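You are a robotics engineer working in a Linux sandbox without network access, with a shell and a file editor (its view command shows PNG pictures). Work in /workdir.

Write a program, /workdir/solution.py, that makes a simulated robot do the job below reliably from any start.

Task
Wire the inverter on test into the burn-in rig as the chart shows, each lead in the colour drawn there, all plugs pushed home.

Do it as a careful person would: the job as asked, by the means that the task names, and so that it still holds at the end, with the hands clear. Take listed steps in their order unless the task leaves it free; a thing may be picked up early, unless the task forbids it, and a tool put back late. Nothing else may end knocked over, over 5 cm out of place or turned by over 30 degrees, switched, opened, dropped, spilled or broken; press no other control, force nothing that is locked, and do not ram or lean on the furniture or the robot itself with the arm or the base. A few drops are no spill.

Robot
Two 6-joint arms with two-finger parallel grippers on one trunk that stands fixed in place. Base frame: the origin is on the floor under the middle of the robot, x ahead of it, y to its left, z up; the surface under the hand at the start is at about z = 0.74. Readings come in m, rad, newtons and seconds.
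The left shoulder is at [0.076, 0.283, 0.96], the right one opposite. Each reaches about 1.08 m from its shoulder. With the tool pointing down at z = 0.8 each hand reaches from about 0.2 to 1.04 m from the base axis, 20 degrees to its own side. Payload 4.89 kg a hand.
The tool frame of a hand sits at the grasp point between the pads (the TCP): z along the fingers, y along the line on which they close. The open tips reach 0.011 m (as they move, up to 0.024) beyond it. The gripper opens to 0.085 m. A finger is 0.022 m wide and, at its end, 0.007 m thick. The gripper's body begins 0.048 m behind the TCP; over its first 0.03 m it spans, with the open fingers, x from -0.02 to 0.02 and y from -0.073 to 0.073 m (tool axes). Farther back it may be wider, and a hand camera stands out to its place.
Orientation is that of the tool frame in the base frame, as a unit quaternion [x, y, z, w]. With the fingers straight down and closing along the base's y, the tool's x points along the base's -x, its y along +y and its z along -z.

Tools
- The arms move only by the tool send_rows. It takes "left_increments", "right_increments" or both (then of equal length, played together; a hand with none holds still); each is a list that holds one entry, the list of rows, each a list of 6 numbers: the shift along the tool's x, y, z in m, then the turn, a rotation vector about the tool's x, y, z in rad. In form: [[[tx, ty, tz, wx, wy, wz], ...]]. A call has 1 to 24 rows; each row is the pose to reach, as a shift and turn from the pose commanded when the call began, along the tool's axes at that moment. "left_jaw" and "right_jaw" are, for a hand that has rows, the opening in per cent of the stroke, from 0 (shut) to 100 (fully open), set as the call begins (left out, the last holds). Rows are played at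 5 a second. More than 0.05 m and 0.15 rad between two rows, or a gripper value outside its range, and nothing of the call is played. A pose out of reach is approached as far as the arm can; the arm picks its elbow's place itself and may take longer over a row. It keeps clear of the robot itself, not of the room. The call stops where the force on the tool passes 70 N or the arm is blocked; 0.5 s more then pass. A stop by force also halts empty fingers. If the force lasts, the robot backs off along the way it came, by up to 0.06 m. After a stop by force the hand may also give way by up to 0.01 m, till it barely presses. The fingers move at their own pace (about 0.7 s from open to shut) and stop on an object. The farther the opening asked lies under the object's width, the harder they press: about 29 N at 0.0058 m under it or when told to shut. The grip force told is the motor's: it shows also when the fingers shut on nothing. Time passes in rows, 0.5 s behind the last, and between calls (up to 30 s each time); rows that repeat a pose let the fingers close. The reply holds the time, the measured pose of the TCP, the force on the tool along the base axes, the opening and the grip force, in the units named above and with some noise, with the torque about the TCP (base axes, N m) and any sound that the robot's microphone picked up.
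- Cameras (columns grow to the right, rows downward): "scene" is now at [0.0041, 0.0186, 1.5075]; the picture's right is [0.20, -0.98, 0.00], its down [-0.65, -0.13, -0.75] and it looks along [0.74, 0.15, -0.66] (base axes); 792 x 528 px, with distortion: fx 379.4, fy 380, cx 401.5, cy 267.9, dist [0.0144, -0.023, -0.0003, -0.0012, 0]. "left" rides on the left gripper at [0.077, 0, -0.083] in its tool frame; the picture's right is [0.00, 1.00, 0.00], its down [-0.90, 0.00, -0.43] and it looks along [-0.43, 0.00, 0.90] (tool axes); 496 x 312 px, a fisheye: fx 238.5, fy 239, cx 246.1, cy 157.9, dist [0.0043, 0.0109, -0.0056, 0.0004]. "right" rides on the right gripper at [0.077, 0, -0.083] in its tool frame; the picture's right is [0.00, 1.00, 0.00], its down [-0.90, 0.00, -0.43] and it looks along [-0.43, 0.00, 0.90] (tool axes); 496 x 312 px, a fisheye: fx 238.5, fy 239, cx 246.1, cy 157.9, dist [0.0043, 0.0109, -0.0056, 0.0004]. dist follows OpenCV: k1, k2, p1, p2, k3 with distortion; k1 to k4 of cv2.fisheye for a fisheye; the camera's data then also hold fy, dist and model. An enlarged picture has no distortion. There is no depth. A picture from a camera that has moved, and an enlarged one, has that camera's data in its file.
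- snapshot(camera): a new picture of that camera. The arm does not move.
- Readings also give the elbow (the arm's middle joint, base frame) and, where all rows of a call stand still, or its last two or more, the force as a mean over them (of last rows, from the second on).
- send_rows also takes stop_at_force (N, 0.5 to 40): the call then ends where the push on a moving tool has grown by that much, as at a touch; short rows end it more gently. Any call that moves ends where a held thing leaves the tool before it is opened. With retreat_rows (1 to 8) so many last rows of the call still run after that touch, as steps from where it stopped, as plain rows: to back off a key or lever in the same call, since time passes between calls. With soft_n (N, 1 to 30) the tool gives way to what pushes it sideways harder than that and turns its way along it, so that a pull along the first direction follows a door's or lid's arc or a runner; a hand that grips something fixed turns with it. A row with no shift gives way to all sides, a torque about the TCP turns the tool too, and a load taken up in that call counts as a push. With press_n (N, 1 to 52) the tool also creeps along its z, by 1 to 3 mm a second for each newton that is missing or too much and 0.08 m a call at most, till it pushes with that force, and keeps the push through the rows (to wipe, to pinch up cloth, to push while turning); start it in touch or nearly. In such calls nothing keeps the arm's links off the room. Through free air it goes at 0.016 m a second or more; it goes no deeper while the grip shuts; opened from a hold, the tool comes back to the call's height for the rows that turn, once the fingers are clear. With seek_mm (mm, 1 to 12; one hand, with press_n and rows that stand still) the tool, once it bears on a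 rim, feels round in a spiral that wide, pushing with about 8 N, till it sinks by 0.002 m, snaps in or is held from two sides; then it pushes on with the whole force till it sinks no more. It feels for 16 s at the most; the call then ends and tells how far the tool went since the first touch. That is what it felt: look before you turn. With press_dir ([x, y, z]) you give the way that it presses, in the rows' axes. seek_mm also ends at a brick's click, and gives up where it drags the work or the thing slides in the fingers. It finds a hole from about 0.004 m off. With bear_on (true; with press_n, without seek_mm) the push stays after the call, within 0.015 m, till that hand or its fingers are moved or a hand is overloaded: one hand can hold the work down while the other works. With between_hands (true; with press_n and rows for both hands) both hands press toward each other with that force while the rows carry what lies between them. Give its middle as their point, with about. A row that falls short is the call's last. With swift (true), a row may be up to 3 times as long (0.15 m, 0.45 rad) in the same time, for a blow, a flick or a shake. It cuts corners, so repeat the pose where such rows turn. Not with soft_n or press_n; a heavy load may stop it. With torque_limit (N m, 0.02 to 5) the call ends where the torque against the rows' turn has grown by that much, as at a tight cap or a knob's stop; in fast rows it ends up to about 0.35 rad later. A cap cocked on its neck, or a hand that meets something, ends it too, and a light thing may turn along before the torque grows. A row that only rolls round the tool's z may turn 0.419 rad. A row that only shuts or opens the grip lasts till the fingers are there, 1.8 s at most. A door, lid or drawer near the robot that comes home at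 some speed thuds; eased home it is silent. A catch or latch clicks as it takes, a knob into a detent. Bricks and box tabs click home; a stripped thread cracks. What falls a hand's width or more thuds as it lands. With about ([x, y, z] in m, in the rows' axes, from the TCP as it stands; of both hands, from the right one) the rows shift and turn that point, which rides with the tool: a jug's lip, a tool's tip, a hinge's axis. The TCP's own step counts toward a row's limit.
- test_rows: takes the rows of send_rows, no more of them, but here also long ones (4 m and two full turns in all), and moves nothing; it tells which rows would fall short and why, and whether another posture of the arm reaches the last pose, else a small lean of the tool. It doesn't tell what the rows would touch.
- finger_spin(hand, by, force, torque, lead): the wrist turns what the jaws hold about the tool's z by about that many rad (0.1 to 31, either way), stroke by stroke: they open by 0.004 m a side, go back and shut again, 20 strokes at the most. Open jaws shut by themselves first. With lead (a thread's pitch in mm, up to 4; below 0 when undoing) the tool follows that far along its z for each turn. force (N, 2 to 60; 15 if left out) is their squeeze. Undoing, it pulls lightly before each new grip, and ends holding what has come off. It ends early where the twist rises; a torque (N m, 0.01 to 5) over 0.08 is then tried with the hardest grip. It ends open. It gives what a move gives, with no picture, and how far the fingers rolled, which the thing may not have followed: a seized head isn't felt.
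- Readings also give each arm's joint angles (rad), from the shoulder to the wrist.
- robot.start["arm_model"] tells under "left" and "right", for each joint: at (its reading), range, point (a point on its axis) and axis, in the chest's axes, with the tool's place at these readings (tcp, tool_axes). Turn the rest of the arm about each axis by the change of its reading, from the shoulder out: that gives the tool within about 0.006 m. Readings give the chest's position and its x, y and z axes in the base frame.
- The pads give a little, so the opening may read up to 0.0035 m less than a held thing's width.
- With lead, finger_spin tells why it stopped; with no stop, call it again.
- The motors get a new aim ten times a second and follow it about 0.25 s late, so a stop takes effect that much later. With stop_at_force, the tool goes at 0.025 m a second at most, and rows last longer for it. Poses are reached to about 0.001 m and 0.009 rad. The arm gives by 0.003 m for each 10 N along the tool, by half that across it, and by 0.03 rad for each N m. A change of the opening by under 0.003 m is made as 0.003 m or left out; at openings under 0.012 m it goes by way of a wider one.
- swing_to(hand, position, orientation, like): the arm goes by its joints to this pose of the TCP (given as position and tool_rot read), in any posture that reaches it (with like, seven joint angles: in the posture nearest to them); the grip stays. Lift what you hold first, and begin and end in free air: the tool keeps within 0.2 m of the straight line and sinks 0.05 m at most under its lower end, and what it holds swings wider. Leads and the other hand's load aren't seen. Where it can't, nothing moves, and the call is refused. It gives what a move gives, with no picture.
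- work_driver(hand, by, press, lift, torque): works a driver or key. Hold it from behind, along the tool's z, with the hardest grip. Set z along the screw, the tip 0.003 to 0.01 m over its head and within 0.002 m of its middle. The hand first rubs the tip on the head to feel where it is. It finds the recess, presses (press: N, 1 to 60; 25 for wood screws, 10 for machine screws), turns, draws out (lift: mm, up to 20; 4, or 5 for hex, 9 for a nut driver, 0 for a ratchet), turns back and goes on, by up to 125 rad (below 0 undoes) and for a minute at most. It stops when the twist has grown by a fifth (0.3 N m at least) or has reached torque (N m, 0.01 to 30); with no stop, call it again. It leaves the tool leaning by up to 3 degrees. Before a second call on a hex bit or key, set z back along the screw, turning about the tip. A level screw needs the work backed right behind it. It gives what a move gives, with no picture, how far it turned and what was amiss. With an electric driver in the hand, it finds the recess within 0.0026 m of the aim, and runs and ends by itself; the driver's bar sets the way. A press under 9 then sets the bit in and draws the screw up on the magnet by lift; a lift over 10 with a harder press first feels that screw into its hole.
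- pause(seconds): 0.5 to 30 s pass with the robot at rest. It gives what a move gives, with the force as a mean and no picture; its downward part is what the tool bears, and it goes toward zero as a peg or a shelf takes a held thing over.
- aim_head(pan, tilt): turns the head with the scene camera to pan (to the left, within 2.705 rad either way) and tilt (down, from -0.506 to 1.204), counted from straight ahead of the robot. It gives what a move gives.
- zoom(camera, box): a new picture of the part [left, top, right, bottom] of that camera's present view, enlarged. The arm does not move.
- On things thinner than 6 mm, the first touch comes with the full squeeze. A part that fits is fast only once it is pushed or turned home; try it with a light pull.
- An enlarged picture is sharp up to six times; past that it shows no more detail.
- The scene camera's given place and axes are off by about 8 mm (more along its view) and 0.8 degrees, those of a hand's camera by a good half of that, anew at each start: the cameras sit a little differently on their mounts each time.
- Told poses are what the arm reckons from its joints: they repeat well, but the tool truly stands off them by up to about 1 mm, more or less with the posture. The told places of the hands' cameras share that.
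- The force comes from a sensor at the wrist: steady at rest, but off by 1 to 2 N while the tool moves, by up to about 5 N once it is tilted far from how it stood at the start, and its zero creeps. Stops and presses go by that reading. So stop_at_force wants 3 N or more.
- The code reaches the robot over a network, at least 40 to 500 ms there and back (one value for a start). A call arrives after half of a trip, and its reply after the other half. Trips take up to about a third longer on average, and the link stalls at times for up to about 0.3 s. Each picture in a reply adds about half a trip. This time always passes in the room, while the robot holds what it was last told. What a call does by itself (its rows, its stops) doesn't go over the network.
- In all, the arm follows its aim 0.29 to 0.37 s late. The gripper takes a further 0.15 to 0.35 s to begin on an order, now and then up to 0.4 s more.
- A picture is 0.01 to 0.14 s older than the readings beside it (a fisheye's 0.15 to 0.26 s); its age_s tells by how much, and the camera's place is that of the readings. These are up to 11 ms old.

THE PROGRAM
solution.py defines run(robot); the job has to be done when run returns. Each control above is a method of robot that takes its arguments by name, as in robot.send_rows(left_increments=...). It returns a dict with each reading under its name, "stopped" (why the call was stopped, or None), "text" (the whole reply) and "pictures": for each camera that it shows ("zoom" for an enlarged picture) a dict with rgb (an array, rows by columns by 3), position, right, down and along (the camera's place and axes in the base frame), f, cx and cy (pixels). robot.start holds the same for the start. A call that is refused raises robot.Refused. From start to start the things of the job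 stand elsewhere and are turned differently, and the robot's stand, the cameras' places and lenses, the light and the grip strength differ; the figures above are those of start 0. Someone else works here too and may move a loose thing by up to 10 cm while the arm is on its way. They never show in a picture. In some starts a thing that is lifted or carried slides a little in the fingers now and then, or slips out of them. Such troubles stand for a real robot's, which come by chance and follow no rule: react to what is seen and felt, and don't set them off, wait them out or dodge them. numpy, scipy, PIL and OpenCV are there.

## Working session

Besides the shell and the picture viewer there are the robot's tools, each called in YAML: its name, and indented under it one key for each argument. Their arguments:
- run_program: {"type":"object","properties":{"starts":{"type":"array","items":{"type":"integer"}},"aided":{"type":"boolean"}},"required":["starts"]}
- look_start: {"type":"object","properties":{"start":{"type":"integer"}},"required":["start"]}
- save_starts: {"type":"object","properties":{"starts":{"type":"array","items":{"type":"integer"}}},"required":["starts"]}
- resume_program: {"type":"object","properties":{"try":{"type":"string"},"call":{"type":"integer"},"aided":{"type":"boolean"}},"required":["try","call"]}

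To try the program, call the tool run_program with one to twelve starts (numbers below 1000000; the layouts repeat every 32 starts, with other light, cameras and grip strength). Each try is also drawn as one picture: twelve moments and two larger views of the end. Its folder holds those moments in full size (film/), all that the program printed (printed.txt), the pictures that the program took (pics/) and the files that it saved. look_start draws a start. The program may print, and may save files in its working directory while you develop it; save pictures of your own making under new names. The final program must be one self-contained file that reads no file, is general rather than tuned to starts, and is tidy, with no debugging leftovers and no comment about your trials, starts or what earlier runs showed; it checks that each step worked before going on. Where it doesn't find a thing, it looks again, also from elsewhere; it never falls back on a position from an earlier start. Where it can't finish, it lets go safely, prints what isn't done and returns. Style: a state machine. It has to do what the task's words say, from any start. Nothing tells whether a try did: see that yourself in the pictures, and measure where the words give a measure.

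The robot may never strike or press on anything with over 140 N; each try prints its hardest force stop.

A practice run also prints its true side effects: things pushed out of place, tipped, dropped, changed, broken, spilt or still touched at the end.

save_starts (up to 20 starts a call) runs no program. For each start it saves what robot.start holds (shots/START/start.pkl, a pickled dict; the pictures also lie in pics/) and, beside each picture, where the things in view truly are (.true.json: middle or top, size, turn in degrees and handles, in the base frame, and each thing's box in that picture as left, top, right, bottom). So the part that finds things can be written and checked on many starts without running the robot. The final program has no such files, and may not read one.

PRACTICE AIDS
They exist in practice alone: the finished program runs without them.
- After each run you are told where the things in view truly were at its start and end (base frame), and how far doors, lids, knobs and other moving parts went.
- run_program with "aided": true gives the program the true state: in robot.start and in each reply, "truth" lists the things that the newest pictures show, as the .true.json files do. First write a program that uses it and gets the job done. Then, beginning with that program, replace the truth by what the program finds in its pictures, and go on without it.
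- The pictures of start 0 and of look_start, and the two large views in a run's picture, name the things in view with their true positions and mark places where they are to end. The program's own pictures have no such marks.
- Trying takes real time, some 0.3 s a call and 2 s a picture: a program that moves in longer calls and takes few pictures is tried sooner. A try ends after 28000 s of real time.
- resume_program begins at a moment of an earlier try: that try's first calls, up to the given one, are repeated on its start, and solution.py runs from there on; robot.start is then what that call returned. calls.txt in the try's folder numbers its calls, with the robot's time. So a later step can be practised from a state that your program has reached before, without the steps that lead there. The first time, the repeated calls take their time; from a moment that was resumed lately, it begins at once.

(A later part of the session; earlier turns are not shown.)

```bash
cd /workdir; cat src/c_robot.py src/d_plan.py
```

```text
# ---------------------------------------------------------------- the robot

class Camera:
    """Takes enlarged pictures; `fix` is the error of its mounting, as far as it is known."""

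    def __init__(self, robot, name):
        picture = robot.start["pictures"][name]
        self.robot, self.name, self.fix = robot, name, np.zeros(6)
        self.f, self.centre = picture["f"], np.array([picture["cx"], picture["cy"]])
        self.size = np.array(picture["rgb"].shape[1::-1])
        self.fisheye = picture.get("model") == "fisheye"

    def look(self, pose, points):
        """A view of the box round these points, for the camera standing at `pose`."""
        local = pose.local(np.array(points))
        radius = np.linalg.norm(local[:, :2], axis=1, keepdims=True) + 1e-9
        angle = np.minimum(np.arctan2(radius, local[:, 2:]), 1.3)
        pixels = self.centre + self.f * local[:, :2] / radius * (angle if self.fisheye else np.tan(angle))
        low = np.clip(pixels.min(0), 0, self.size - 40)
        high = np.clip(pixels.max(0), low + 40, self.size)
        box = [int(edge) for edge in (*low, *high)]
        return View(self.robot.zoom(camera=self.name, box=box)["pictures"]["zoom"], self.fix)


class Arm:
    """An arm with its gripper and its camera.  `rig` is the rig as that camera sees it."""

    def __init__(self, robot, name):
        self.robot, self.name, self.side = robot, name, 1 if name == "left" else -1
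        self.foot = ARM_FOOT * [1, self.side]
        self.camera, self.rig, self.yaw = Camera(robot, name), None, 0.0
        self._read(robot.start)
        eye = camera_pose(robot.start["pictures"][name])
        self.mount = Pose(self.pose.local(eye.position), self.pose.axes.T @ eye.axes)

    def _read(self, reply):
        self.pose = Pose(np.array(reply[f"{self.name}_position"]),
                         Rotation.from_quat(reply[f"{self.name}_tool_rot"]).as_matrix())
        self.yaw += wrapped(self.pose.yaw - self.yaw)
        self.force = np.array(reply[f"{self.name}_ft_force"])
        self.width = reply[f"{self.name}_width"]
        self.stopped = reply["stopped"]
        self.snapped = "snap" in reply["text"]

    def _send(self, rows, opening=None, **options):
        options[f"{self.name}_increments"] = [np.asarray(rows, float).tolist()]
        if opening is not None:
            options[f"{self.name}_jaw"] = 100 * opening / STROKE
        self._read(self.robot.send_rows(**options))

    def wrist(self, pose):
        return (pose.position - WRIST_LENGTH * pose.axes[:, 2])[:2] - self.foot

    def roll(self, pose):
        """How far the wrist is rolled at this pose."""
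        return wrapped(pose.yaw - np.arctan2(*self.wrist(pose)[::-1]))

    def reaches(self, pose):
        return np.linalg.norm(self.wrist(pose)) < ARM_REACH and abs(self.roll(pose)) < 2.8

    def _route(self, goals, paces):
        """Poses that lead through the goals without winding the wrist past its ends."""
        route, start, yaw = [], self.pose, self.yaw
        for goal, pace in zip(goals, np.broadcast_to(paces, len(goals))):
            turn = np.arctan2(*self.wrist(goal)[::-1]) + self.roll(goal) - yaw
            lean = Rotation.from_matrix((turned(turn * UP) @ start.axes).T @ goal.axes).as_rotvec()
            shift = goal.position - start.position
            count = int(0.98 + max(np.linalg.norm(shift) / pace,
                                   (abs(turn) + np.linalg.norm(lean)) / np.clip(5 * pace, 0.03, 0.14)))
            route += [Pose(start.position + share * shift,
                           turned(share * turn * UP) @ start.axes @ turned(share * lean))
                      for share in np.arange(1, count + 1) / count]
            start, yaw = goal, yaw + turn
        return route

    def move(self, *goals, pace=0.045, opening=None, **options):
        """Goes through the goals by `pace` metres a row.  Tells whether nothing stopped it."""
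        route = self._route(goals, pace) + [goals[-1]]
        for first in range(0, len(route), 20):
            rows = [[*self.pose.local(pose.position),
                     *Rotation.from_matrix(self.pose.axes.T @ pose.axes).as_rotvec()]
                    for pose in route[first:first + 20]]
            if first:
                lead = np.multiply.outer([1 / 3, 2 / 3], rows[0])
                rows = [*lead, *rows]
            self._send(rows, opening, **options)
            if self.stopped:
                return False
        return True

    def settle(self, goal):
        """Takes out what is left of the way to the goal."""
        for _ in range(2):
            if np.linalg.norm(goal.position - self.pose.position) > 0.0005:
                self.move(goal, pace=0.01)

    def set_jaws(self, opening, shift=np.zeros(3)):
        self._send([[*shift @ self.pose.axes, 0, 0, 0]] * 3, opening)

    def relax(self):
        """Yields to the force on the tool, so that the hand does not spring when it opens."""
        for _ in range(2):
            if np.linalg.norm(self.force) > 6:
                self.move(self.pose.shifted(ARM_GIVE * self.force), pace=0.003)

    def seek(self, direction):
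        """Feels round for a hole in what the held pin bears on, and pushes the pin in."""
        self._send(np.zeros((3, 6)), press_n=15, seek_mm=5, press_dir=(direction @ self.pose.axes).tolist())

    def park(self):
        """Takes the hand out of the scene camera's view of the bench."""
        goal = Pose(np.array([0.5, 0.62 * self.side, BENCH_HEIGHT + 0.26]), pointing(0.0, 0.0))
        if np.linalg.norm(goal.position - self.pose.position) > 0.02:
            self.travel(goal)

    def travel(self, *goals, **options):
        """Goes to the goals by way of a height that clears the rig."""
        level = BENCH_HEIGHT + RIG_HEIGHT + 0.045
        ends = [end.shifted(max(level - end.position[2], 0) * UP) for end in (self.pose, goals[0])]
        return self.move(*ends, *goals, **options)

    def look_down(self, eye, tilt, points):
        """Takes the camera to `eye`, high over the bench, and looks at the points."""
        axes = pointing(self.rig.yaw, tilt)
        self.travel(Pose(eye - axes @ self.mount.position, axes), opening=STROKE)
        return self.look(points)

    def look(self, points):
        eye = Pose(self.pose.outer(self.mount.position), self.pose.axes @ self.mount.axes)
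        return self.camera.look(eye, points)


def around(points, margin):
    """The points, each with its neighbours at this distance along the base's axes."""
    return (np.atleast_2d(points)[:, None] + margin * np.vstack([np.eye(3), -np.eye(3)])).reshape(-1, 3)


# ---------------------------------------------------------------- grips

@dataclass
class Grip:
    """Fingers set down on the bench on either side of a point."""
    point: np.ndarray
    yaw: float
    tilt: float
    opening: float

    def pose(self, bench):
        axes = pointing(self.yaw, self.tilt)
        height = bench + FINGER_REACH * np.cos(self.tilt) + FINGER_HALF_WIDTH * np.sin(self.tilt)
        return Pose(self.point + axes[:, 2] * (height - self.point[2]) / axes[2, 2], axes)

    def clutter(self, plan, inner):
        """Square millimetres of leads where the fingers go, from `inner` off the middle outward."""
        along = np.linspace(-1, 1, 25) * (FINGER_HALF_WIDTH + 0.001)
        across = np.arange(inner, self.opening / 2 + FINGER_THICKNESS + 0.0015, 0.001)
        points = (self.point + along[:, None, None] * heading(self.yaw)
                  + np.append(across, -across)[:, None] * heading(self.yaw + np.pi / 2))
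        return np.sum(plan.read(plan.taken, plan.flattened(points), 1.0) > 0.6)


def fixed_things(rig, filled):
    """Points on the rig and on the plugs that sit in it."""
    lefts = np.arange(-RIG_HALF_WIDTH, RIG_HALF_WIDTH, 0.01)
    section = [(0, height) for height in np.arange(0, RIG_HEIGHT, 0.01)]
    section += [(depth, RIG_HEIGHT) for depth in np.arange(0, 0.1, 0.02)]
    points = [rig.on_bench(depth, lefts[:, None], height) for depth, height in section]
    points += [around(rig.seated(i).at(np.arange(TAIL, FACE, 0.005)), BODY_RADIUS) for i in filled]
    return np.vstack(points)


def hand_hits(pose, opening, points, margin=0.004):
    """Whether the hand or its camera, at this pose or on the way up from it, meets the points."""
    levels = [-0.2, -0.078, -0.048, -0.02, 0.0, FINGER_REACH]
    half_x = [0.045, 0.038, 0.02, 0.015, FINGER_HALF_WIDTH, FINGER_HALF_WIDTH]
    half_y = [0.045, 0.073, 0.066, *(opening / 2 + np.array([0.03, 0.015, FINGER_THICKNESS]))]
    points = points[np.linalg.norm((points - pose.position)[:, :2], axis=1) < 0.17]
    x, y, z = pose.local(np.vstack([points - rise * UP for rise in (0, 0.02, 0.04, 0.07)])).T
    fingers = ((z < FINGER_REACH + margin) & (np.abs(x) < np.interp(z, levels, half_x) + margin)
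               & (np.abs(y) < np.interp(z, levels, half_y) + margin))
    camera = (z < -0.055) & (z > -0.15) & (x > 0) & (x < 0.11) & (np.abs(y) < 0.035)
    return bool(np.any(fingers | camera))


def plug_grip(plan, plug, fixed):
    """The best grip on a plug's body for putting it in, and its cost, which is under 1 if clear."""
    best, least = None, np.inf
    for along, opening, aside in itertools.product((-0.009, -0.0065, -0.0115, -0.004),
                                                   (0.022, 0.018), (0, -0.0015, 0.0015)):
        grip = Grip(plug.at(along) + aside * heading(plug.yaw + np.pi / 2), plug.yaw, WORK_TILT, opening)
        cost = (grip.clutter(plan, BODY_RADIUS + 0.002 + abs(aside)) / 25
                + 40 * abs(along + 0.009) + 25 * (0.022 - opening + abs(aside)))
        if cost < least and not hand_hits(grip.pose(plan.rig.bench), opening, fixed):
            best, least = grip, cost
    return best, least


def cable_grips(plan, plug, cable, fixed, arm):
    """Grips on the cable behind a plug: (cost, grip, length of cable up to the grip)."""
    for index in range(2, len(cable) - 4, 2):
        point, length = cable[index], 0.005 * index
        way = (cable[index - 2] - cable[index + 2]) * [1, 1, 0]
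        if (plan.read(plan.shares[plug.colour], cable[index - 2:index + 3]).mean() < 0.4
                or not plan.read(plan.bench, point - 0.015 * plan.rig.inward)):
            continue
        for sense in (1, -1):
            grip = Grip(point, np.arctan2(*(sense * way)[1::-1]), 0.0, 0.018)
            pose = grip.pose(plan.rig.bench)
            if arm.reaches(pose) and not hand_hits(pose, grip.opening, fixed):
                yield grip.clutter(plan, 0.005) / 10 + 15 * length + 0.2 * abs(grip.yaw), grip, length


def plan_shift(plan, plug, fixed, arm, socket, anchor):
    """A way to draw a hemmed-in plug by its cable to open bench: (grip, grip at the goal) or None.

    `anchor` is the tail of the lead's other plug, if that is seated.
    """
    rig = plan.rig
    paths, _, scores = plan.follow(plug, 0.15)[-1]
    cable = paths[scores.argmax()]
    body = plug.at(np.linspace(TAIL, TIP - 0.01, 8))
    own = plan.near(plug.at(np.linspace(TAIL, TIP, 30)), 0.009) | plan.near(cable, 0.006)
    room = ndimage.distance_transform_edt(~ndimage.binary_opening((plan.taken > 0.6) & ~own)) * plan.step
    steps = np.arange(-0.15, 0.151, 0.01)
    shifts = np.array([(x, y, 0) for x in steps for y in steps if 0.025 < np.hypot(x, y) < 0.16])

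    def crowding(points, wide, narrow):
        return ramp(plan.read(room, points).min(1), wide, narrow)

    choices = []
    for cost, grip, length in cable_grips(plan, plug, cable, fixed, arm):
        goals = grip.point + shifts
        way = grip.point + np.linspace(0.1, 1, 20)[:, None] * shifts[:, None]
        cost = (cost + 1.5 * crowding(way, 0.016, 0.004) + 5 * np.linalg.norm(shifts, axis=1)
                + 5 * np.linalg.norm(goals - socket, axis=1) + 20 * (rig.depth(goals) < 0.03 - BENCH_DEPTH))
        if anchor is not None:
            cost += 20 * (np.linalg.norm(goals - anchor, axis=1) > CABLE_LENGTH - length - 0.06)
        for yaw in (plug.yaw, *(rig.yaw + np.linspace(-1, 1, 5))):
            turn = wrapped(yaw - plug.yaw)
            laid = goals[:, None] + (body - grip.point) @ turned(turn * UP).T
            behind = goals[:, None] + (cable[:round(length / 0.005)] - grip.point) @ turned(turn * UP).T
            total = (cost + 8 * crowding(laid, 0.035, 0.012) + crowding(behind, 0.008, 0.002)
                     + 8 * ramp(rig.depth(laid).max(1), -0.08, -0.04) + abs(turn) * (0.3 + 10 * length)
                     + 2 * max(abs(wrapped(yaw - rig.yaw)) - 0.6, 0))
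            for best in np.argsort(total)[:3]:
                choices.append((total[best], grip, Grip(goals[best], grip.yaw + turn, 0.0, grip.opening)))
    for cost, grip, goal in sorted(choices, key=lambda choice: choice[0]):
        poses = [end.pose(rig.bench) for end in (grip, goal)]
        if (cost < 20 and arm.reaches(poses[1]) and not hand_hits(poses[1], goal.opening, fixed)
                and abs(arm.roll(poses[1]) - arm.roll(poses[0])) < np.pi + 0.3):
            print("shift plan", round(cost, 2), grip, goal)  # dev
            return grip, goal
    return None


def centred(held):
    """A plug in the tool's frame, as the closing fingers centre it."""
    return Plug(held.colour, held.middle * [1, 0, 1], unit(held.axis * [1, 0, 1]))


# ---------------------------------------------------------------- what to do next

def views_of(views, plug):
    """The first of the views that shows the whole plug."""
    ends = around(plug.at(np.array([TAIL, FACE])), 0.012)[None]
    return [view for view in views if np.isfinite(view.sample(ends)).all()][:1] or views[:1]


def standing_out(views, rig, socket):
    """How far the plug in a socket is short of home; None if the socket is empty."""
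    plug = rig.seated(socket)
    view = views_of(views, plug)[0]
    across = unit(np.cross(plug.axis, plug.middle - view.eye))
    along = np.arange(-0.007, -0.04, -0.0005)
    panel, rgb = (view.sample(plug.at(along) + np.outer(asides, across)[:, None])
                  for asides in ((-0.02, -0.014, 0.014, 0.02), (-0.0047, -0.003, 0, 0.003, 0.0047)))
    dark = paleness(rgb) < 0.75 * np.percentile(paleness(panel), 60, axis=0)
    if dark[1:4, along > SHOULDER].mean() < 0.7:
        return None
    shares = colour_shares(rgb)
    wide = dark & (sum(shares[other] for other in COLOURS[:1] + COLOURS[2:] if other != plug.colour) < 0.7)
    end = along[np.cumsum((wide[0] & wide[4]) - 0.5).argmax()]
    start = Plug(plug.colour, plug.at(min(end + 0.0205, 0)), plug.axis)
    found, _ = fit_plug([view], start, [0.002, 0.0005, 0.0002, 0.02, 0.005], 0.002)
    print("   seated", socket, round(end, 4), round((plug.middle - found.middle) @ plug.axis, 4)) if not -0.022 < end < -0.018 else 0  # dev
    return (plug.middle - found.middle) @ plug.axis


def leads(plan, loose, filled):
    """Sorts the loose plugs by the lines of the chart: {line: plugs from left to right}."""
    found = {}
    for colour in COLOURS:
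        lines = [line for line in CHART if COLOUR[line[0]] == colour and not filled.issuperset(line)]
        lines.sort(key=filled.isdisjoint)
        plugs = sorted((plug for plug in loose if plug.colour == colour), key=lambda plug: -plug.middle[1])
        if len(lines) == 1:
            found[lines[0]] = plugs
        elif lines:
            ends = [plan.rig.seated(i) for line in lines for i in line if i in filled] + plugs
            links = np.array([plan.links(end, ends) for end in ends]).reshape(len(ends), len(ends))
            print("links", links[np.triu_indices(len(ends), 1)].round(), links.T[np.triu_indices(len(ends), 1)].round())  # dev
            links = np.pad(links + links.T, (0, 4 - len(ends)), constant_values=-30)
            pairing = max((((0, 1), (2, 3)), ((0, 2), (1, 3)), ((0, 3), (1, 2))),
                          key=lambda pairs: sum(links[pair] for pair in pairs))
            for line, pair in zip(lines, pairing):
                found[line] = [plug for plug in plugs if ends.index(plug) in pair]
    return found


def hindrance(rig, line, plugs):
    """How much the finished loop of a line of the chart will be in the way of these plugs."""
    first, second = (rig.seated(i).at(TAIL) for i in line)
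    half = np.linalg.norm(second - first) / 2
    sag = np.sqrt(2 * (CABLE_LENGTH / np.pi) ** 2 - half ** 2) - 0.005
    angles = np.linspace(0, np.pi, 40)[:, None]
    loop = (first + second) / 2 + (first - second) / 2 * np.cos(angles) - sag * np.sin(angles) * rig.inward
    total = 0.0
    for plug in plugs:
        gaps = np.linalg.norm((loop - plug.at(-0.009))[:, :2], axis=1)
        offset = plug.middle - (first + second) / 2
        within = np.hypot(offset @ rig.left / half, min(offset @ rig.inward, 0) / sag) < 1
        total += max(ramp(gaps.min(), 0.045, 0.015), 0.4 * within)
    return total


def moves(plan, loose, filled):
    """The plugs that could go in next: [(cost, plug, socket)].

    A lead that is begun comes first, then the one that leaves the others most room.
    """
    rig, fixed, options = plan.rig, fixed_things(plan.rig, filled), []
    lines = leads(plan, loose, filled)
    harm = {(a, b): hindrance(rig, a, lines[b]) for a, b in itertools.permutations(lines, 2)}
    for line, plugs in lines.items():
        ahead = min(sum(harm[pair] for pair in itertools.combinations((line, *order), 2))
                    for order in itertools.permutations(set(lines) - {line}))
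        sockets = [i for i in line if i not in filled]
        pairs = zip(plugs, sockets) if len(plugs) == len(sockets) else itertools.product(plugs, sockets)
        blocked = {plug: min(plug_grip(plan, plug, fixed)[1] / 2, 1) for plug in plugs}
        for plug, socket in pairs:
            way = rig.sockets[socket] - plug.middle
            crosses = any(0 < (mate.middle - plug.middle)[1] * np.sign(way[1]) < abs(way[1]) + 0.01 for mate in plugs)
            options.append((ahead + 0.5 * (blocked[plug] + sum(blocked.values())) + 0.4 * crosses
                            + np.linalg.norm(way) - 10 * (len(sockets) == 1), plug, socket))
    return options
```

```bash
cd /workdir; cat src/e_job.py src/z_dev.py build.py; cat off.py zs.py
```

```text
# ---------------------------------------------------------------- the job

class Job:
    """The state machine.  Each state is a method that returns the next, or None at the end."""

    def __init__(self, robot):
        self.robot = robot
        self.arms = [Arm(robot, "left"), Arm(robot, "right")]
        self.scene, self.scene_pose, self.scene_sighting = Camera(robot, "scene"), None, None
        self.rig, self.plan, self.loose, self.filled, self.gaps = None, None, [], set(), {}
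        self.arm = self.plug = self.socket = self.grip = self.held = self.overhead = self.hole = None
        self.slid = False
        self.setbacks = np.zeros(12, int)

    def run(self):
        state = self.locate_rig
        while state:
            state = state()

    def setback(self, why):
        print(f"{NAME[self.socket]}: {why}")
        self.setbacks[self.socket] += 1

    # ---- finding things

    def locate_rig(self):
        for arm in self.arms:
            arm.park()
        for pan, tilt in ((0.0, 0.72), (0.15, 0.6), (-0.15, 0.85)):
            self.robot.aim_head(pan=pan, tilt=tilt)
            self.scene_pose = camera_pose(self.robot.snapshot(camera="scene")["pictures"]["scene"])
            for distance in (0.83, 0.7, 1.0):
                guess = Rig(np.array([distance, 0.0, BENCH_HEIGHT + SOCKET_HEIGHT]))
                view = self.scene.look(self.scene_pose, around([guess.on_bench(0, left) for left in (-0.35, 0.35)], 0.12))
                self.scene_sighting = sight(view, guess, 0.12, 0.25, 0.4)
                if len(self.scene_sighting[1]) >= 6:
                    self.rig, _, _ = adjust([self.scene_sighting], guess, [0.3, 0.3, 0.005, 0.1], [0.006, 0.01])
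                    return self.calibrate
        print("The rig's sockets were not found.")
        return self.give_up

    def calibrate(self):
        """Each hand looks at the sockets from several sides, which tells how its camera sits."""
        for arm in self.arms:
            sightings = []
            for left, height, tilt, yaw in ((0.30, 0.12, 0.4, -0.5), (0.22, 0.15, 0.3, 0.0),
                                            (0.12, 0.10, 0.7, 0.0), (0.05, 0.12, 0.4, 0.5)):
                pose = Pose(self.rig.on_bench(-0.11, left * arm.side, height),
                            pointing(self.rig.yaw + yaw * arm.side, tilt))
                (arm.move if sightings else arm.travel)(pose, opening=STROKE)
                near = self.rig.on_bench(0, (left + 0.15 * yaw) * arm.side, SOCKET_HEIGHT)
                view = arm.look(around([near + 0.11 * way * self.rig.left for way in (-1, 1)], 0.04))
                sightings.append(sight(view, self.rig, 0.04, 0.12, 0.05))
            print([len(s[1]) for s in sightings], len(self.scene_sighting[1]))  # dev
            sightings = [sighting for sighting in sightings if sighting[1]]
            if len(sightings) < 3:
                print(f"The {arm.name} hand's camera did not find the sockets.")
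                return self.give_up
            arm.rig, arm.camera.fix, misfit = adjust(sightings, self.rig, [0.03, 0.03, 0.01, 0.05], [0.004, 0.008])
            print(arm.rig, arm.camera.fix, misfit)  # dev
            arm.park()
        self.rig = Rig(np.mean([arm.rig.middle for arm in self.arms], 0),
                       np.mean([arm.rig.yaw for arm in self.arms]))
        _, self.scene.fix, misfit = adjust([self.scene_sighting], self.rig, [1e-5] * 4, [0.006, 0.01])
        print(self.scene.fix, misfit)  # dev
        return self.survey

    def survey(self):
        """Finds which sockets are filled and where the loose plugs lie."""
        for arm in self.arms:
            arm.park()
        rig = self.rig
        views = [self.scene.look(self.scene_pose, [rig.on_bench(depth, left + side) for side in (-0.21, 0.21)
                                                   for depth in (-0.33, 0.1)])
                 for left in (0.0, 0.38, -0.38)]
        self.plan = Plan(views, rig, rig.on_bench(-0.36, -0.6), rig.on_bench(0.05, 0.6), 0.001)
        self.gaps = {i: gap for i in range(12) if (gap := standing_out(views, rig, i)) is not None}
        self.filled, self.loose = set(self.gaps), []
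        for colour in COLOURS:
            wanted = sum(COLOUR[i] == colour for i in range(12) if i not in self.filled)
            fits = [fit_plug(views_of(views, plug), plug, [0.003, 0.003, 0.0003, 0.1, 0.01])
                    for plug in (self.plan.plugs(colour) if wanted else [])]
            fits.sort(key=lambda fit: -fit[1])
            self.loose += [plug for plug, agreement in fits[:wanted] if agreement > 0.3]
            if wanted and (len(fits) != wanted or fits[-1][1] < 0.7): print(colour, wanted, [(p.middle[:2].round(3), round(np.degrees(p.yaw)), round(a, 2)) for p, a in fits])  # dev
        self.plan.add_pins(self.loose)
        print("filled", {i: round(1e3 * g, 1) for i, g in self.gaps.items()})  # dev
        return self.choose

    def choose(self):
        for socket, gap in self.gaps.items():
            if gap > HOME_GAP and self.setbacks[socket] < PATIENCE:
                self.socket, self.arm = socket, self.nearest_arm([self.rig.seated(socket)])
                self.setback("the plug is not quite home")
                return self.press_home
        if len(self.filled) == 12:
            return self.finish
        options = [option for option in moves(self.plan, self.loose, self.filled)
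                   if self.setbacks[option[2]] < PATIENCE]
        if not options:
            return self.give_up
        _, self.plug, self.socket = min(options, key=lambda option: option[0] + 0.3 * self.setbacks[option[2]])
        self.arm = self.nearest_arm([self.plug, self.rig.seated(self.socket)])
        print("==", self.socket, self.arm.name, self.plug.middle, round(np.degrees(self.plug.yaw)), [(round(o[0], 1), o[2]) for o in options])  # dev
        return self.inspect

    def nearest_arm(self, plugs):
        poses = [Grip(plug.middle, plug.yaw, WORK_TILT, 0).pose(self.rig.bench) for plug in plugs]
        return min(self.arms, key=lambda arm: max(np.linalg.norm(arm.wrist(pose)) for pose in poses))

    # ---- picking a plug up

    def find_again(self, plan):
        """Finds the chosen plug in the hand's map.  Tells whether it is still there."""
        gaps = {found: np.linalg.norm(found.middle - self.plug.middle) for found in plan.plugs(self.plug.colour)}
        if min(gaps.values(), default=1) > 0.015:
            self.setback("the plug is no longer where it was seen")
            return False
        self.loose.remove(self.plug)
        self.plug, _ = fit_plug([self.overhead], min(gaps, key=gaps.get), [0.002, 0.002, 0.0002, 0.1, 0.005])
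        self.loose.append(self.plug)
        plan.add_pins(self.loose)
        return True

    def inspect(self):
        """Looks at the plug from above, and picks a grip on it."""
        arm, rig, spot = self.arm, self.arm.rig, self.plug.at(-0.008)
        self.overhead = arm.look_down(spot - 0.04 * rig.inward + 0.26 * UP, 0.1, around(spot, 0.06))
        plan = Plan([self.overhead], rig, spot - 0.055, spot + 0.055, 0.0005)
        if not self.find_again(plan):
            return self.survey
        self.grip, cost = plug_grip(plan, self.plug, fixed_things(rig, self.filled))
        print("inspect", self.plug.middle, self.grip, round(cost, 2))  # dev
        if cost > 1 + 0.3 * self.setbacks[self.socket] or not arm.reaches(self.grip.pose(rig.bench)):
            return self.draw_clear
        return self.grasp

    def set_down_fingers(self, grip):
        """Lowers the open fingers till they touch.  Tells whether that was the bench."""
        arm, pose = self.arm, grip.pose(self.arm.rig.bench)
        arm.move(pose.shifted(0.006 * UP), pose.shifted(-0.004 * UP), pace=[0.005, 0.0013],
                 opening=grip.opening, stop_at_force=4)
        print("touch", arm.pose.position - pose.position, bool(arm.stopped))  # dev
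        if arm.pose.position[2] > pose.position[2] + 0.006:
            self.setback("the fingers came down on something")
            return False
        return True

    def draw_clear(self):
        """Draws a plug that the fingers cannot get at out into the open, by its cable."""
        self.setback("no room to grip the plug, drawing it clear")
        self.arm = arm = min(self.arms, key=lambda arm: np.linalg.norm(self.plug.middle[:2] - arm.foot))
        rig = arm.rig
        spot = rig.on_bench(-0.14, (self.plug.middle - rig.middle) @ rig.left)
        self.overhead = arm.look_down(spot - 0.02 * rig.inward + 0.35 * UP, -0.1, around(spot, 0.17))
        plan = Plan([self.overhead], rig, spot - 0.17, spot + 0.17, 0.001)
        if not self.find_again(plan):
            return self.survey
        mate = next(sum(line) - self.socket for line in CHART if self.socket in line)
        anchor = rig.seated(mate).at(TAIL) if mate in self.filled else None
        shift = plan_shift(plan, self.plug, fixed_things(rig, self.filled), arm, rig.sockets[self.socket], anchor)
        if shift is None:
            return self.survey
        start, goal = (grip.pose(rig.bench) for grip in shift)
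        arm.travel(start.shifted(0.06 * UP), start.shifted(0.03 * UP), opening=shift[0].opening)
        if self.set_down_fingers(shift[0]):
            arm.set_jaws(0.0, 0.0005 * UP)
            print("cable", arm.width)  # dev
            if 0.001 < arm.width < 0.007:
                arm.move(start.shifted(0.008 * UP), goal.shifted(0.008 * UP), goal.shifted(0.002 * UP),
                         pace=[0.004, 0.01, 0.003], stop_at_force=8)
                print("drawn", arm.pose.position - goal.position, arm.force, arm.width, bool(arm.stopped))  # dev
        return self.let_go

    def grasp(self):
        arm, rig = self.arm, self.arm.rig
        hover = self.grip.pose(rig.bench).shifted(0.03 * UP)
        arm.travel(hover.shifted(0.03 * UP), hover, opening=self.grip.opening + 0.004)
        view = arm.look(around(self.plug.at(np.array([TAIL, FACE])), 0.012))
        plug, agreement = fit_plug([self.overhead, view], self.plug, [0.002, 0.002, 0.0004, 0.05, 0.007])
        raised, better = fit_plug([self.overhead, view], self.plug, [0.002, 0.002, 0.004, 0.05, 0.2], 0.005)
        print("hover", plug.middle - self.plug.middle, round(plug.axis[2], 3), round(agreement, 2), "raised", raised.middle - self.plug.middle, round(raised.axis[2], 3), round(better, 2))  # dev
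        if better > agreement + 0.15:
            plug = raised
        if fit_plug([view], plug, [0.001, 0.001, 0.001, 0.02, 0.02])[1] < 0.25:
            self.setback("the plug has moved")
            return self.survey
        if not self.set_down_fingers(self.grip):
            return self.let_go
        arm.set_jaws(0.0, 0.0003 * UP)
        if not 0.0095 < arm.width < 0.0135:
            print("width", arm.width)  # dev
            self.setback("the fingers did not close on the plug alone")
            return self.let_go
        self.held = centred(plug.seen_from(arm.pose))
        return self.carry

    # ---- putting it in

    def presenting(self, tip):
        """The pose at which the held plug points straight at the panels with its tip here."""
        axes = pointing(self.arm.rig.yaw, WORK_TILT)
        axes = turned(np.clip(np.cross(axes @ self.held.axis, self.arm.rig.inward), -0.15, 0.15)) @ axes
        return Pose(tip - axes @ self.held.at(TIP), axes)

    def lost_plug(self):
        """The state to go on with if the plug's body has left the fingers, else None."""
        if self.arm.width > 0.009:
            return None
        self.setback("the plug slipped out of the fingers")
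        return self.put_down if self.arm.width > 0.002 else self.let_go

    def carry(self):
        arm, rig = self.arm, self.arm.rig
        socket = rig.sockets[self.socket]
        arm.move(arm.pose.shifted(0.015 * UP), arm.pose.shifted(0.07 * UP),
                 self.presenting(socket - 0.045 * rig.inward + 0.03 * UP),
                 self.presenting(socket - 0.02 * rig.inward), pace=[0.008, 0.02, 0.025, 0.015])
        print("carried", arm.force, arm.width) if np.linalg.norm(arm.force) > 2.5 or arm.width < 0.011 else 0  # dev
        return self.lost_plug() or self.aim

    def aim(self):
        """Finds the plug and the hole in one picture."""
        arm, rig = self.arm, self.arm.rig
        socket, expected = rig.sockets[self.socket], self.held.carried_by(arm.pose)
        view = arm.look(around([expected.at(TAIL - 0.004), socket], 0.012))
        plug, agreement = fit_plug([view], expected, [0.0007, 0.001, 0.0005, 0.015, 0.02], 0.0015, held=True)
        print("aim", (1e3 * (plug.at(TIP) - expected.at(TIP))).round(1), plug.axis.round(3), round(agreement, 2))  # dev
        self.slid = agreement < 0.55
        if self.slid:
            plug, agreement = fit_plug([view], search_held_plug(view, expected),
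                                       [0.001, 0.001, 0.001, 0.015, 0.05], 0.0015, held=True)
            print("SLID", (1e3 * (plug.at(TIP) - expected.at(TIP))).round(1), plug.axis.round(3), round(agreement, 2))  # dev
        if agreement < 0.4 or abs(plug.axis[2]) > 0.25:
            self.setback("the plug has turned in the fingers")
            return self.put_down
        self.held = plug.seen_from(arm.pose)
        hole = find_hole(view, rig, socket)
        print("hole", None if hole is None else (hole - socket).round(4)) if hole is None or np.linalg.norm(hole - socket) > 0.001 else 0  # dev
        self.hole = socket if hole is None else hole
        return self.enter

    def sunk(self):
        """How far the pin is in its socket."""
        return (self.arm.pose.outer(self.held.at(TIP)) - self.hole) @ self.arm.rig.inward

    def enter(self):
        arm, inward = self.arm, self.arm.rig.inward
        clearance = 0.009 if self.slid else 0.004
        before = self.presenting(self.hole - clearance * inward)
        arm.move(before, pace=0.008)
        arm.settle(before)
        if self.lost_plug():
            return self.let_go
        arm.move(before.shifted((clearance + 0.009) * inward), pace=0.0015, stop_at_force=14)
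        print("enter", round(self.sunk(), 4), arm.force, bool(arm.stopped))  # dev
        if arm.stopped:
            arm.seek(inward)
            print("SEEK", (arm.pose.outer(self.held.at(TIP)) - self.hole).round(4), arm.force, arm.snapped)  # dev
        if self.sunk() < 0.004:
            self.setback("the pin did not find its hole")
            return self.put_down
        return self.push

    def push(self):
        """Pushes till the plug has snapped in and its face bears on the panel."""
        arm, inward, snapped = self.arm, self.arm.rig.inward, self.arm.snapped
        for _ in range(6):
            way = np.clip(TIP - FACE - self.sunk(), 0, 0.008) + 0.002
            arm.move(arm.pose.shifted(way * inward), pace=0.002)
            snapped |= arm.snapped
            print("push", round(self.sunk(), 4), arm.force, arm.snapped)  # dev
            if self.sunk() > TIP - FACE + (-0.001 if snapped else 0.005) or -arm.force @ inward > 45:
                break
        arm.relax()
        return self.let_go

    def press_home(self):
        """Shuts the fingers behind the shoulder of a plug that stands out, and pushes on that."""
        arm, rig = self.arm, self.arm.rig
        gap, plug = self.gaps[self.socket], rig.seated(self.socket)
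        behind = plug.at(SHOULDER - gap - FINGER_HALF_WIDTH - 0.002)
        pose = Grip(behind, rig.yaw, WORK_TILT, 0.02).pose(behind[2] - BODY_RADIUS - 0.003)
        arm.travel(pose.shifted(0.04 * UP), opening=0.02)
        if arm.move(pose, pace=0.005, stop_at_force=5):
            arm.set_jaws(0.0)
            print("relief", arm.width)  # dev
            for _ in range(4):
                arm.move(arm.pose.shifted((gap / 2 + 0.003) * rig.inward), pace=0.0015)
                print("press", arm.pose.position - pose.position, arm.force, arm.width, arm.snapped)  # dev
                if -arm.force @ rig.inward > 40 or rig.depth(arm.pose.position) > rig.depth(pose.position) + gap + 0.008:
                    break
            arm.relax()
        return self.let_go

    def put_down(self):
        arm, rig = self.arm, self.arm.rig
        back = arm.pose.shifted(-0.06 * rig.inward)
        arm.move(back, pace=0.01)
        arm.move(back.shifted(-SOCKET_HEIGHT * UP), pace=0.004, stop_at_force=4)
        return self.let_go

    def let_go(self):
        self.arm.set_jaws(0.022)
        self.arm.move(self.arm.pose.shifted(0.045 * UP - 0.005 * self.rig.inward), pace=0.015)
        return self.survey

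    # ---- the end

    def finish(self):
        print("All six leads are in.")

    def give_up(self):
        for arm in self.arms:
            arm.park()
        print("Not plugged in:", ", ".join(NAME[i] for i in range(12) if i not in self.filled))


def run(robot):
    Job(robot).run()


def run(robot):
    import time, traceback, pickle, builtins, re, io, os
    np.set_printoptions(precision=4, suppress=True, linewidth=250)
    out = open("log.txt", "w")
    def show(*a):
        line = re.sub(r"np\.(float64|int64|bool_)\(([^()]*)\)", r"\2", " ".join(map(str, a))).replace("array", "")
        line = re.sub(r"(\d\.\d{4})\d+", r"\1", line)
        out.write(line + "\n"); out.flush()
        if re.match(r"[A-Za-z +-]+: |All|Not|The|Trace", line): builtins.print(f"{spy.n} {spy.clock}", line[:600])
    globals()["print"] = show
    class Spy:
        def __init__(s): s.start, s.Refused, s.n, s.clock, s.zooms = robot.start, robot.Refused, 0, 0, 0
        def __getattr__(s, name):
            def call(**k):
                s.n += 1
                r = getattr(robot, name)(**k)
                s.zooms += name == "zoom"
                s.clock = r.get("clock", s.clock)
                heard = [l for l in r["text"].split("\n") if l.startswith("heard") and l != "heard: snap"]
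                if heard: show("   ", s.n, heard)
                if r.get("stopped") and "as much as was asked" not in r["stopped"]: show("   ", s.n, "STOPPED", r["stopped"][:140])
                return r
            return call
    spy = Spy(); job = Job(spy); t0 = time.time()
    state = job.locate_rig
    if robot.start["clock"] > 1:
        c = np.load(open("/workdir/resume.txt").read().strip() + "/cal.npz"); R = lambda a: Rig(a[:3], float(a[3]))
        job.rig, job.scene.fix = R(c["rig"]), c["scene"]
        for arm, r, f in zip(job.arms, c["rigs"], c["fixes"]): arm.rig, arm.camera.fix = R(r), f
        job.scene_pose = camera_pose(spy.snapshot(camera="scene")["pictures"]["scene"])
        state = job.survey
    try:
        while state:
            show(f"[{state.__name__} call {spy.n} zoom {spy.zooms} t {spy.clock} real {time.time() - t0:.0f}]")
            if state.__name__ == "survey":
                np.savez("cal.npz", rig=[*job.rig.middle, job.rig.yaw], scene=job.scene.fix, rigs=[[*a.rig.middle, a.rig.yaw] for a in job.arms], fixes=[a.camera.fix for a in job.arms])
            state = state()
    except Exception:
        show(traceback.format_exc()[-1500:])
    builtins.print("gaps", [round(1e3 * float(g), 1) for g in job.gaps.values()], "real", round(time.time() - t0))
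import sys,re
src=''.join(open(f'/workdir/src/{n}.py').read() for n in ('a_head','b_vision','c_robot','d_plan','e_job'))
open('/workdir/core.py','w').write(src)
if 'final' in sys.argv:
    out=''.join(l for l in src.splitlines(True) if not l.rstrip().endswith('# dev'))
else:
    out=src+open('/workdir/src/z_dev.py').read()
open('/workdir/solution.py','w').write(out)
from core import *
import core, glob, json, pickle, time, re
from PIL import Image
np.set_printoptions(precision=4,suppress=True,linewidth=200)
def rd(run): return glob.glob(f'/workdir/runs/{run:03d}_*' if isinstance(run,int) else '/workdir/runs/%03d_start%d'%run)[0]
def zf(run,k): return sorted(glob.glob(rd(run)+'/pics/*_zoom.png'))[k]
def zp(run,k): return pic(run,zf(run,k).split('/')[-1][:-4])
def pic(run,name):
    f=f'{rd(run)}/pics/{name}' if isinstance(name,str) else f'{rd(run)}/pics/{name:03d}_zoom'
    p=json.load(open(f+'.json')); p['rgb']=np.array(Image.open(f+'.png').convert('RGB')); return p
def cal(run):
    c=np.load(rd(run)+'/cal.npz'); R=lambda a:Rig(a[:3],float(a[3]))
    return R(c['rig']),c['scene'],[R(a) for a in c['rigs']],c['fixes']
def draw(view,plug=None,reach=0.0008,scale=1,marks=(),held=False,im=None):
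    if im is None: im=cv2.resize(view.rgb.astype(np.uint8),None,fx=scale,fy=scale,interpolation=cv2.INTER_CUBIC)
    def px(P): return np.rint((view.pixels(P)+0.5)*scale-0.5).astype(int)
    if plug is not None:
        P,N,_=outline(plug,view.eye,held)
        for q in px(P): cv2.circle(im,tuple(q),1,(255,255,0),-1)
        P,N,o=plug_edges(view,plug,reach,held)
        for q in px(P+N*o[:,None]): cv2.circle(im,tuple(q),3,(0,255,255),1)
        cv2.drawMarker(im,tuple(px(plug.at(TIP))),(255,0,255),0,10,1)
    for m in marks:
        if m is not None: cv2.drawMarker(im,tuple(px(m)),(0,255,0),0,6,1)
    return im
def show(ims,W=1600,out='/workdir/v/a.png'):
    x=y=h=0;pos=[]
    for i in ims:
        if x+i.shape[1]>W and x>0:x=0;y+=h;h=0
        pos.append((x,y));x+=i.shape[1];h=max(h,i.shape[0])
    o=np.zeros((y+h,max(p[0]+i.shape[1] for p,i in zip(pos,ims)),3),np.uint8)
    for (x,y),i in zip(pos,ims): o[y:y+i.shape[0],x:x+i.shape[1]]=i
    Image.fromarray(o).save(out)
import sys
from off import *
run=tuple(map(int,sys.argv[1].split(':'))); sc=float(sys.argv[2]); ims=[]
for k in sys.argv[3:]:
    im=np.array(Image.open(zf(run,int(k))).convert('RGB')); im=cv2.resize(im,None,fx=sc,fy=sc,interpolation=cv2.INTER_AREA)
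    cv2.putText(im,k,(3,14),0,0.5,(255,255,0),1); ims.append(im)
show(ims)
```

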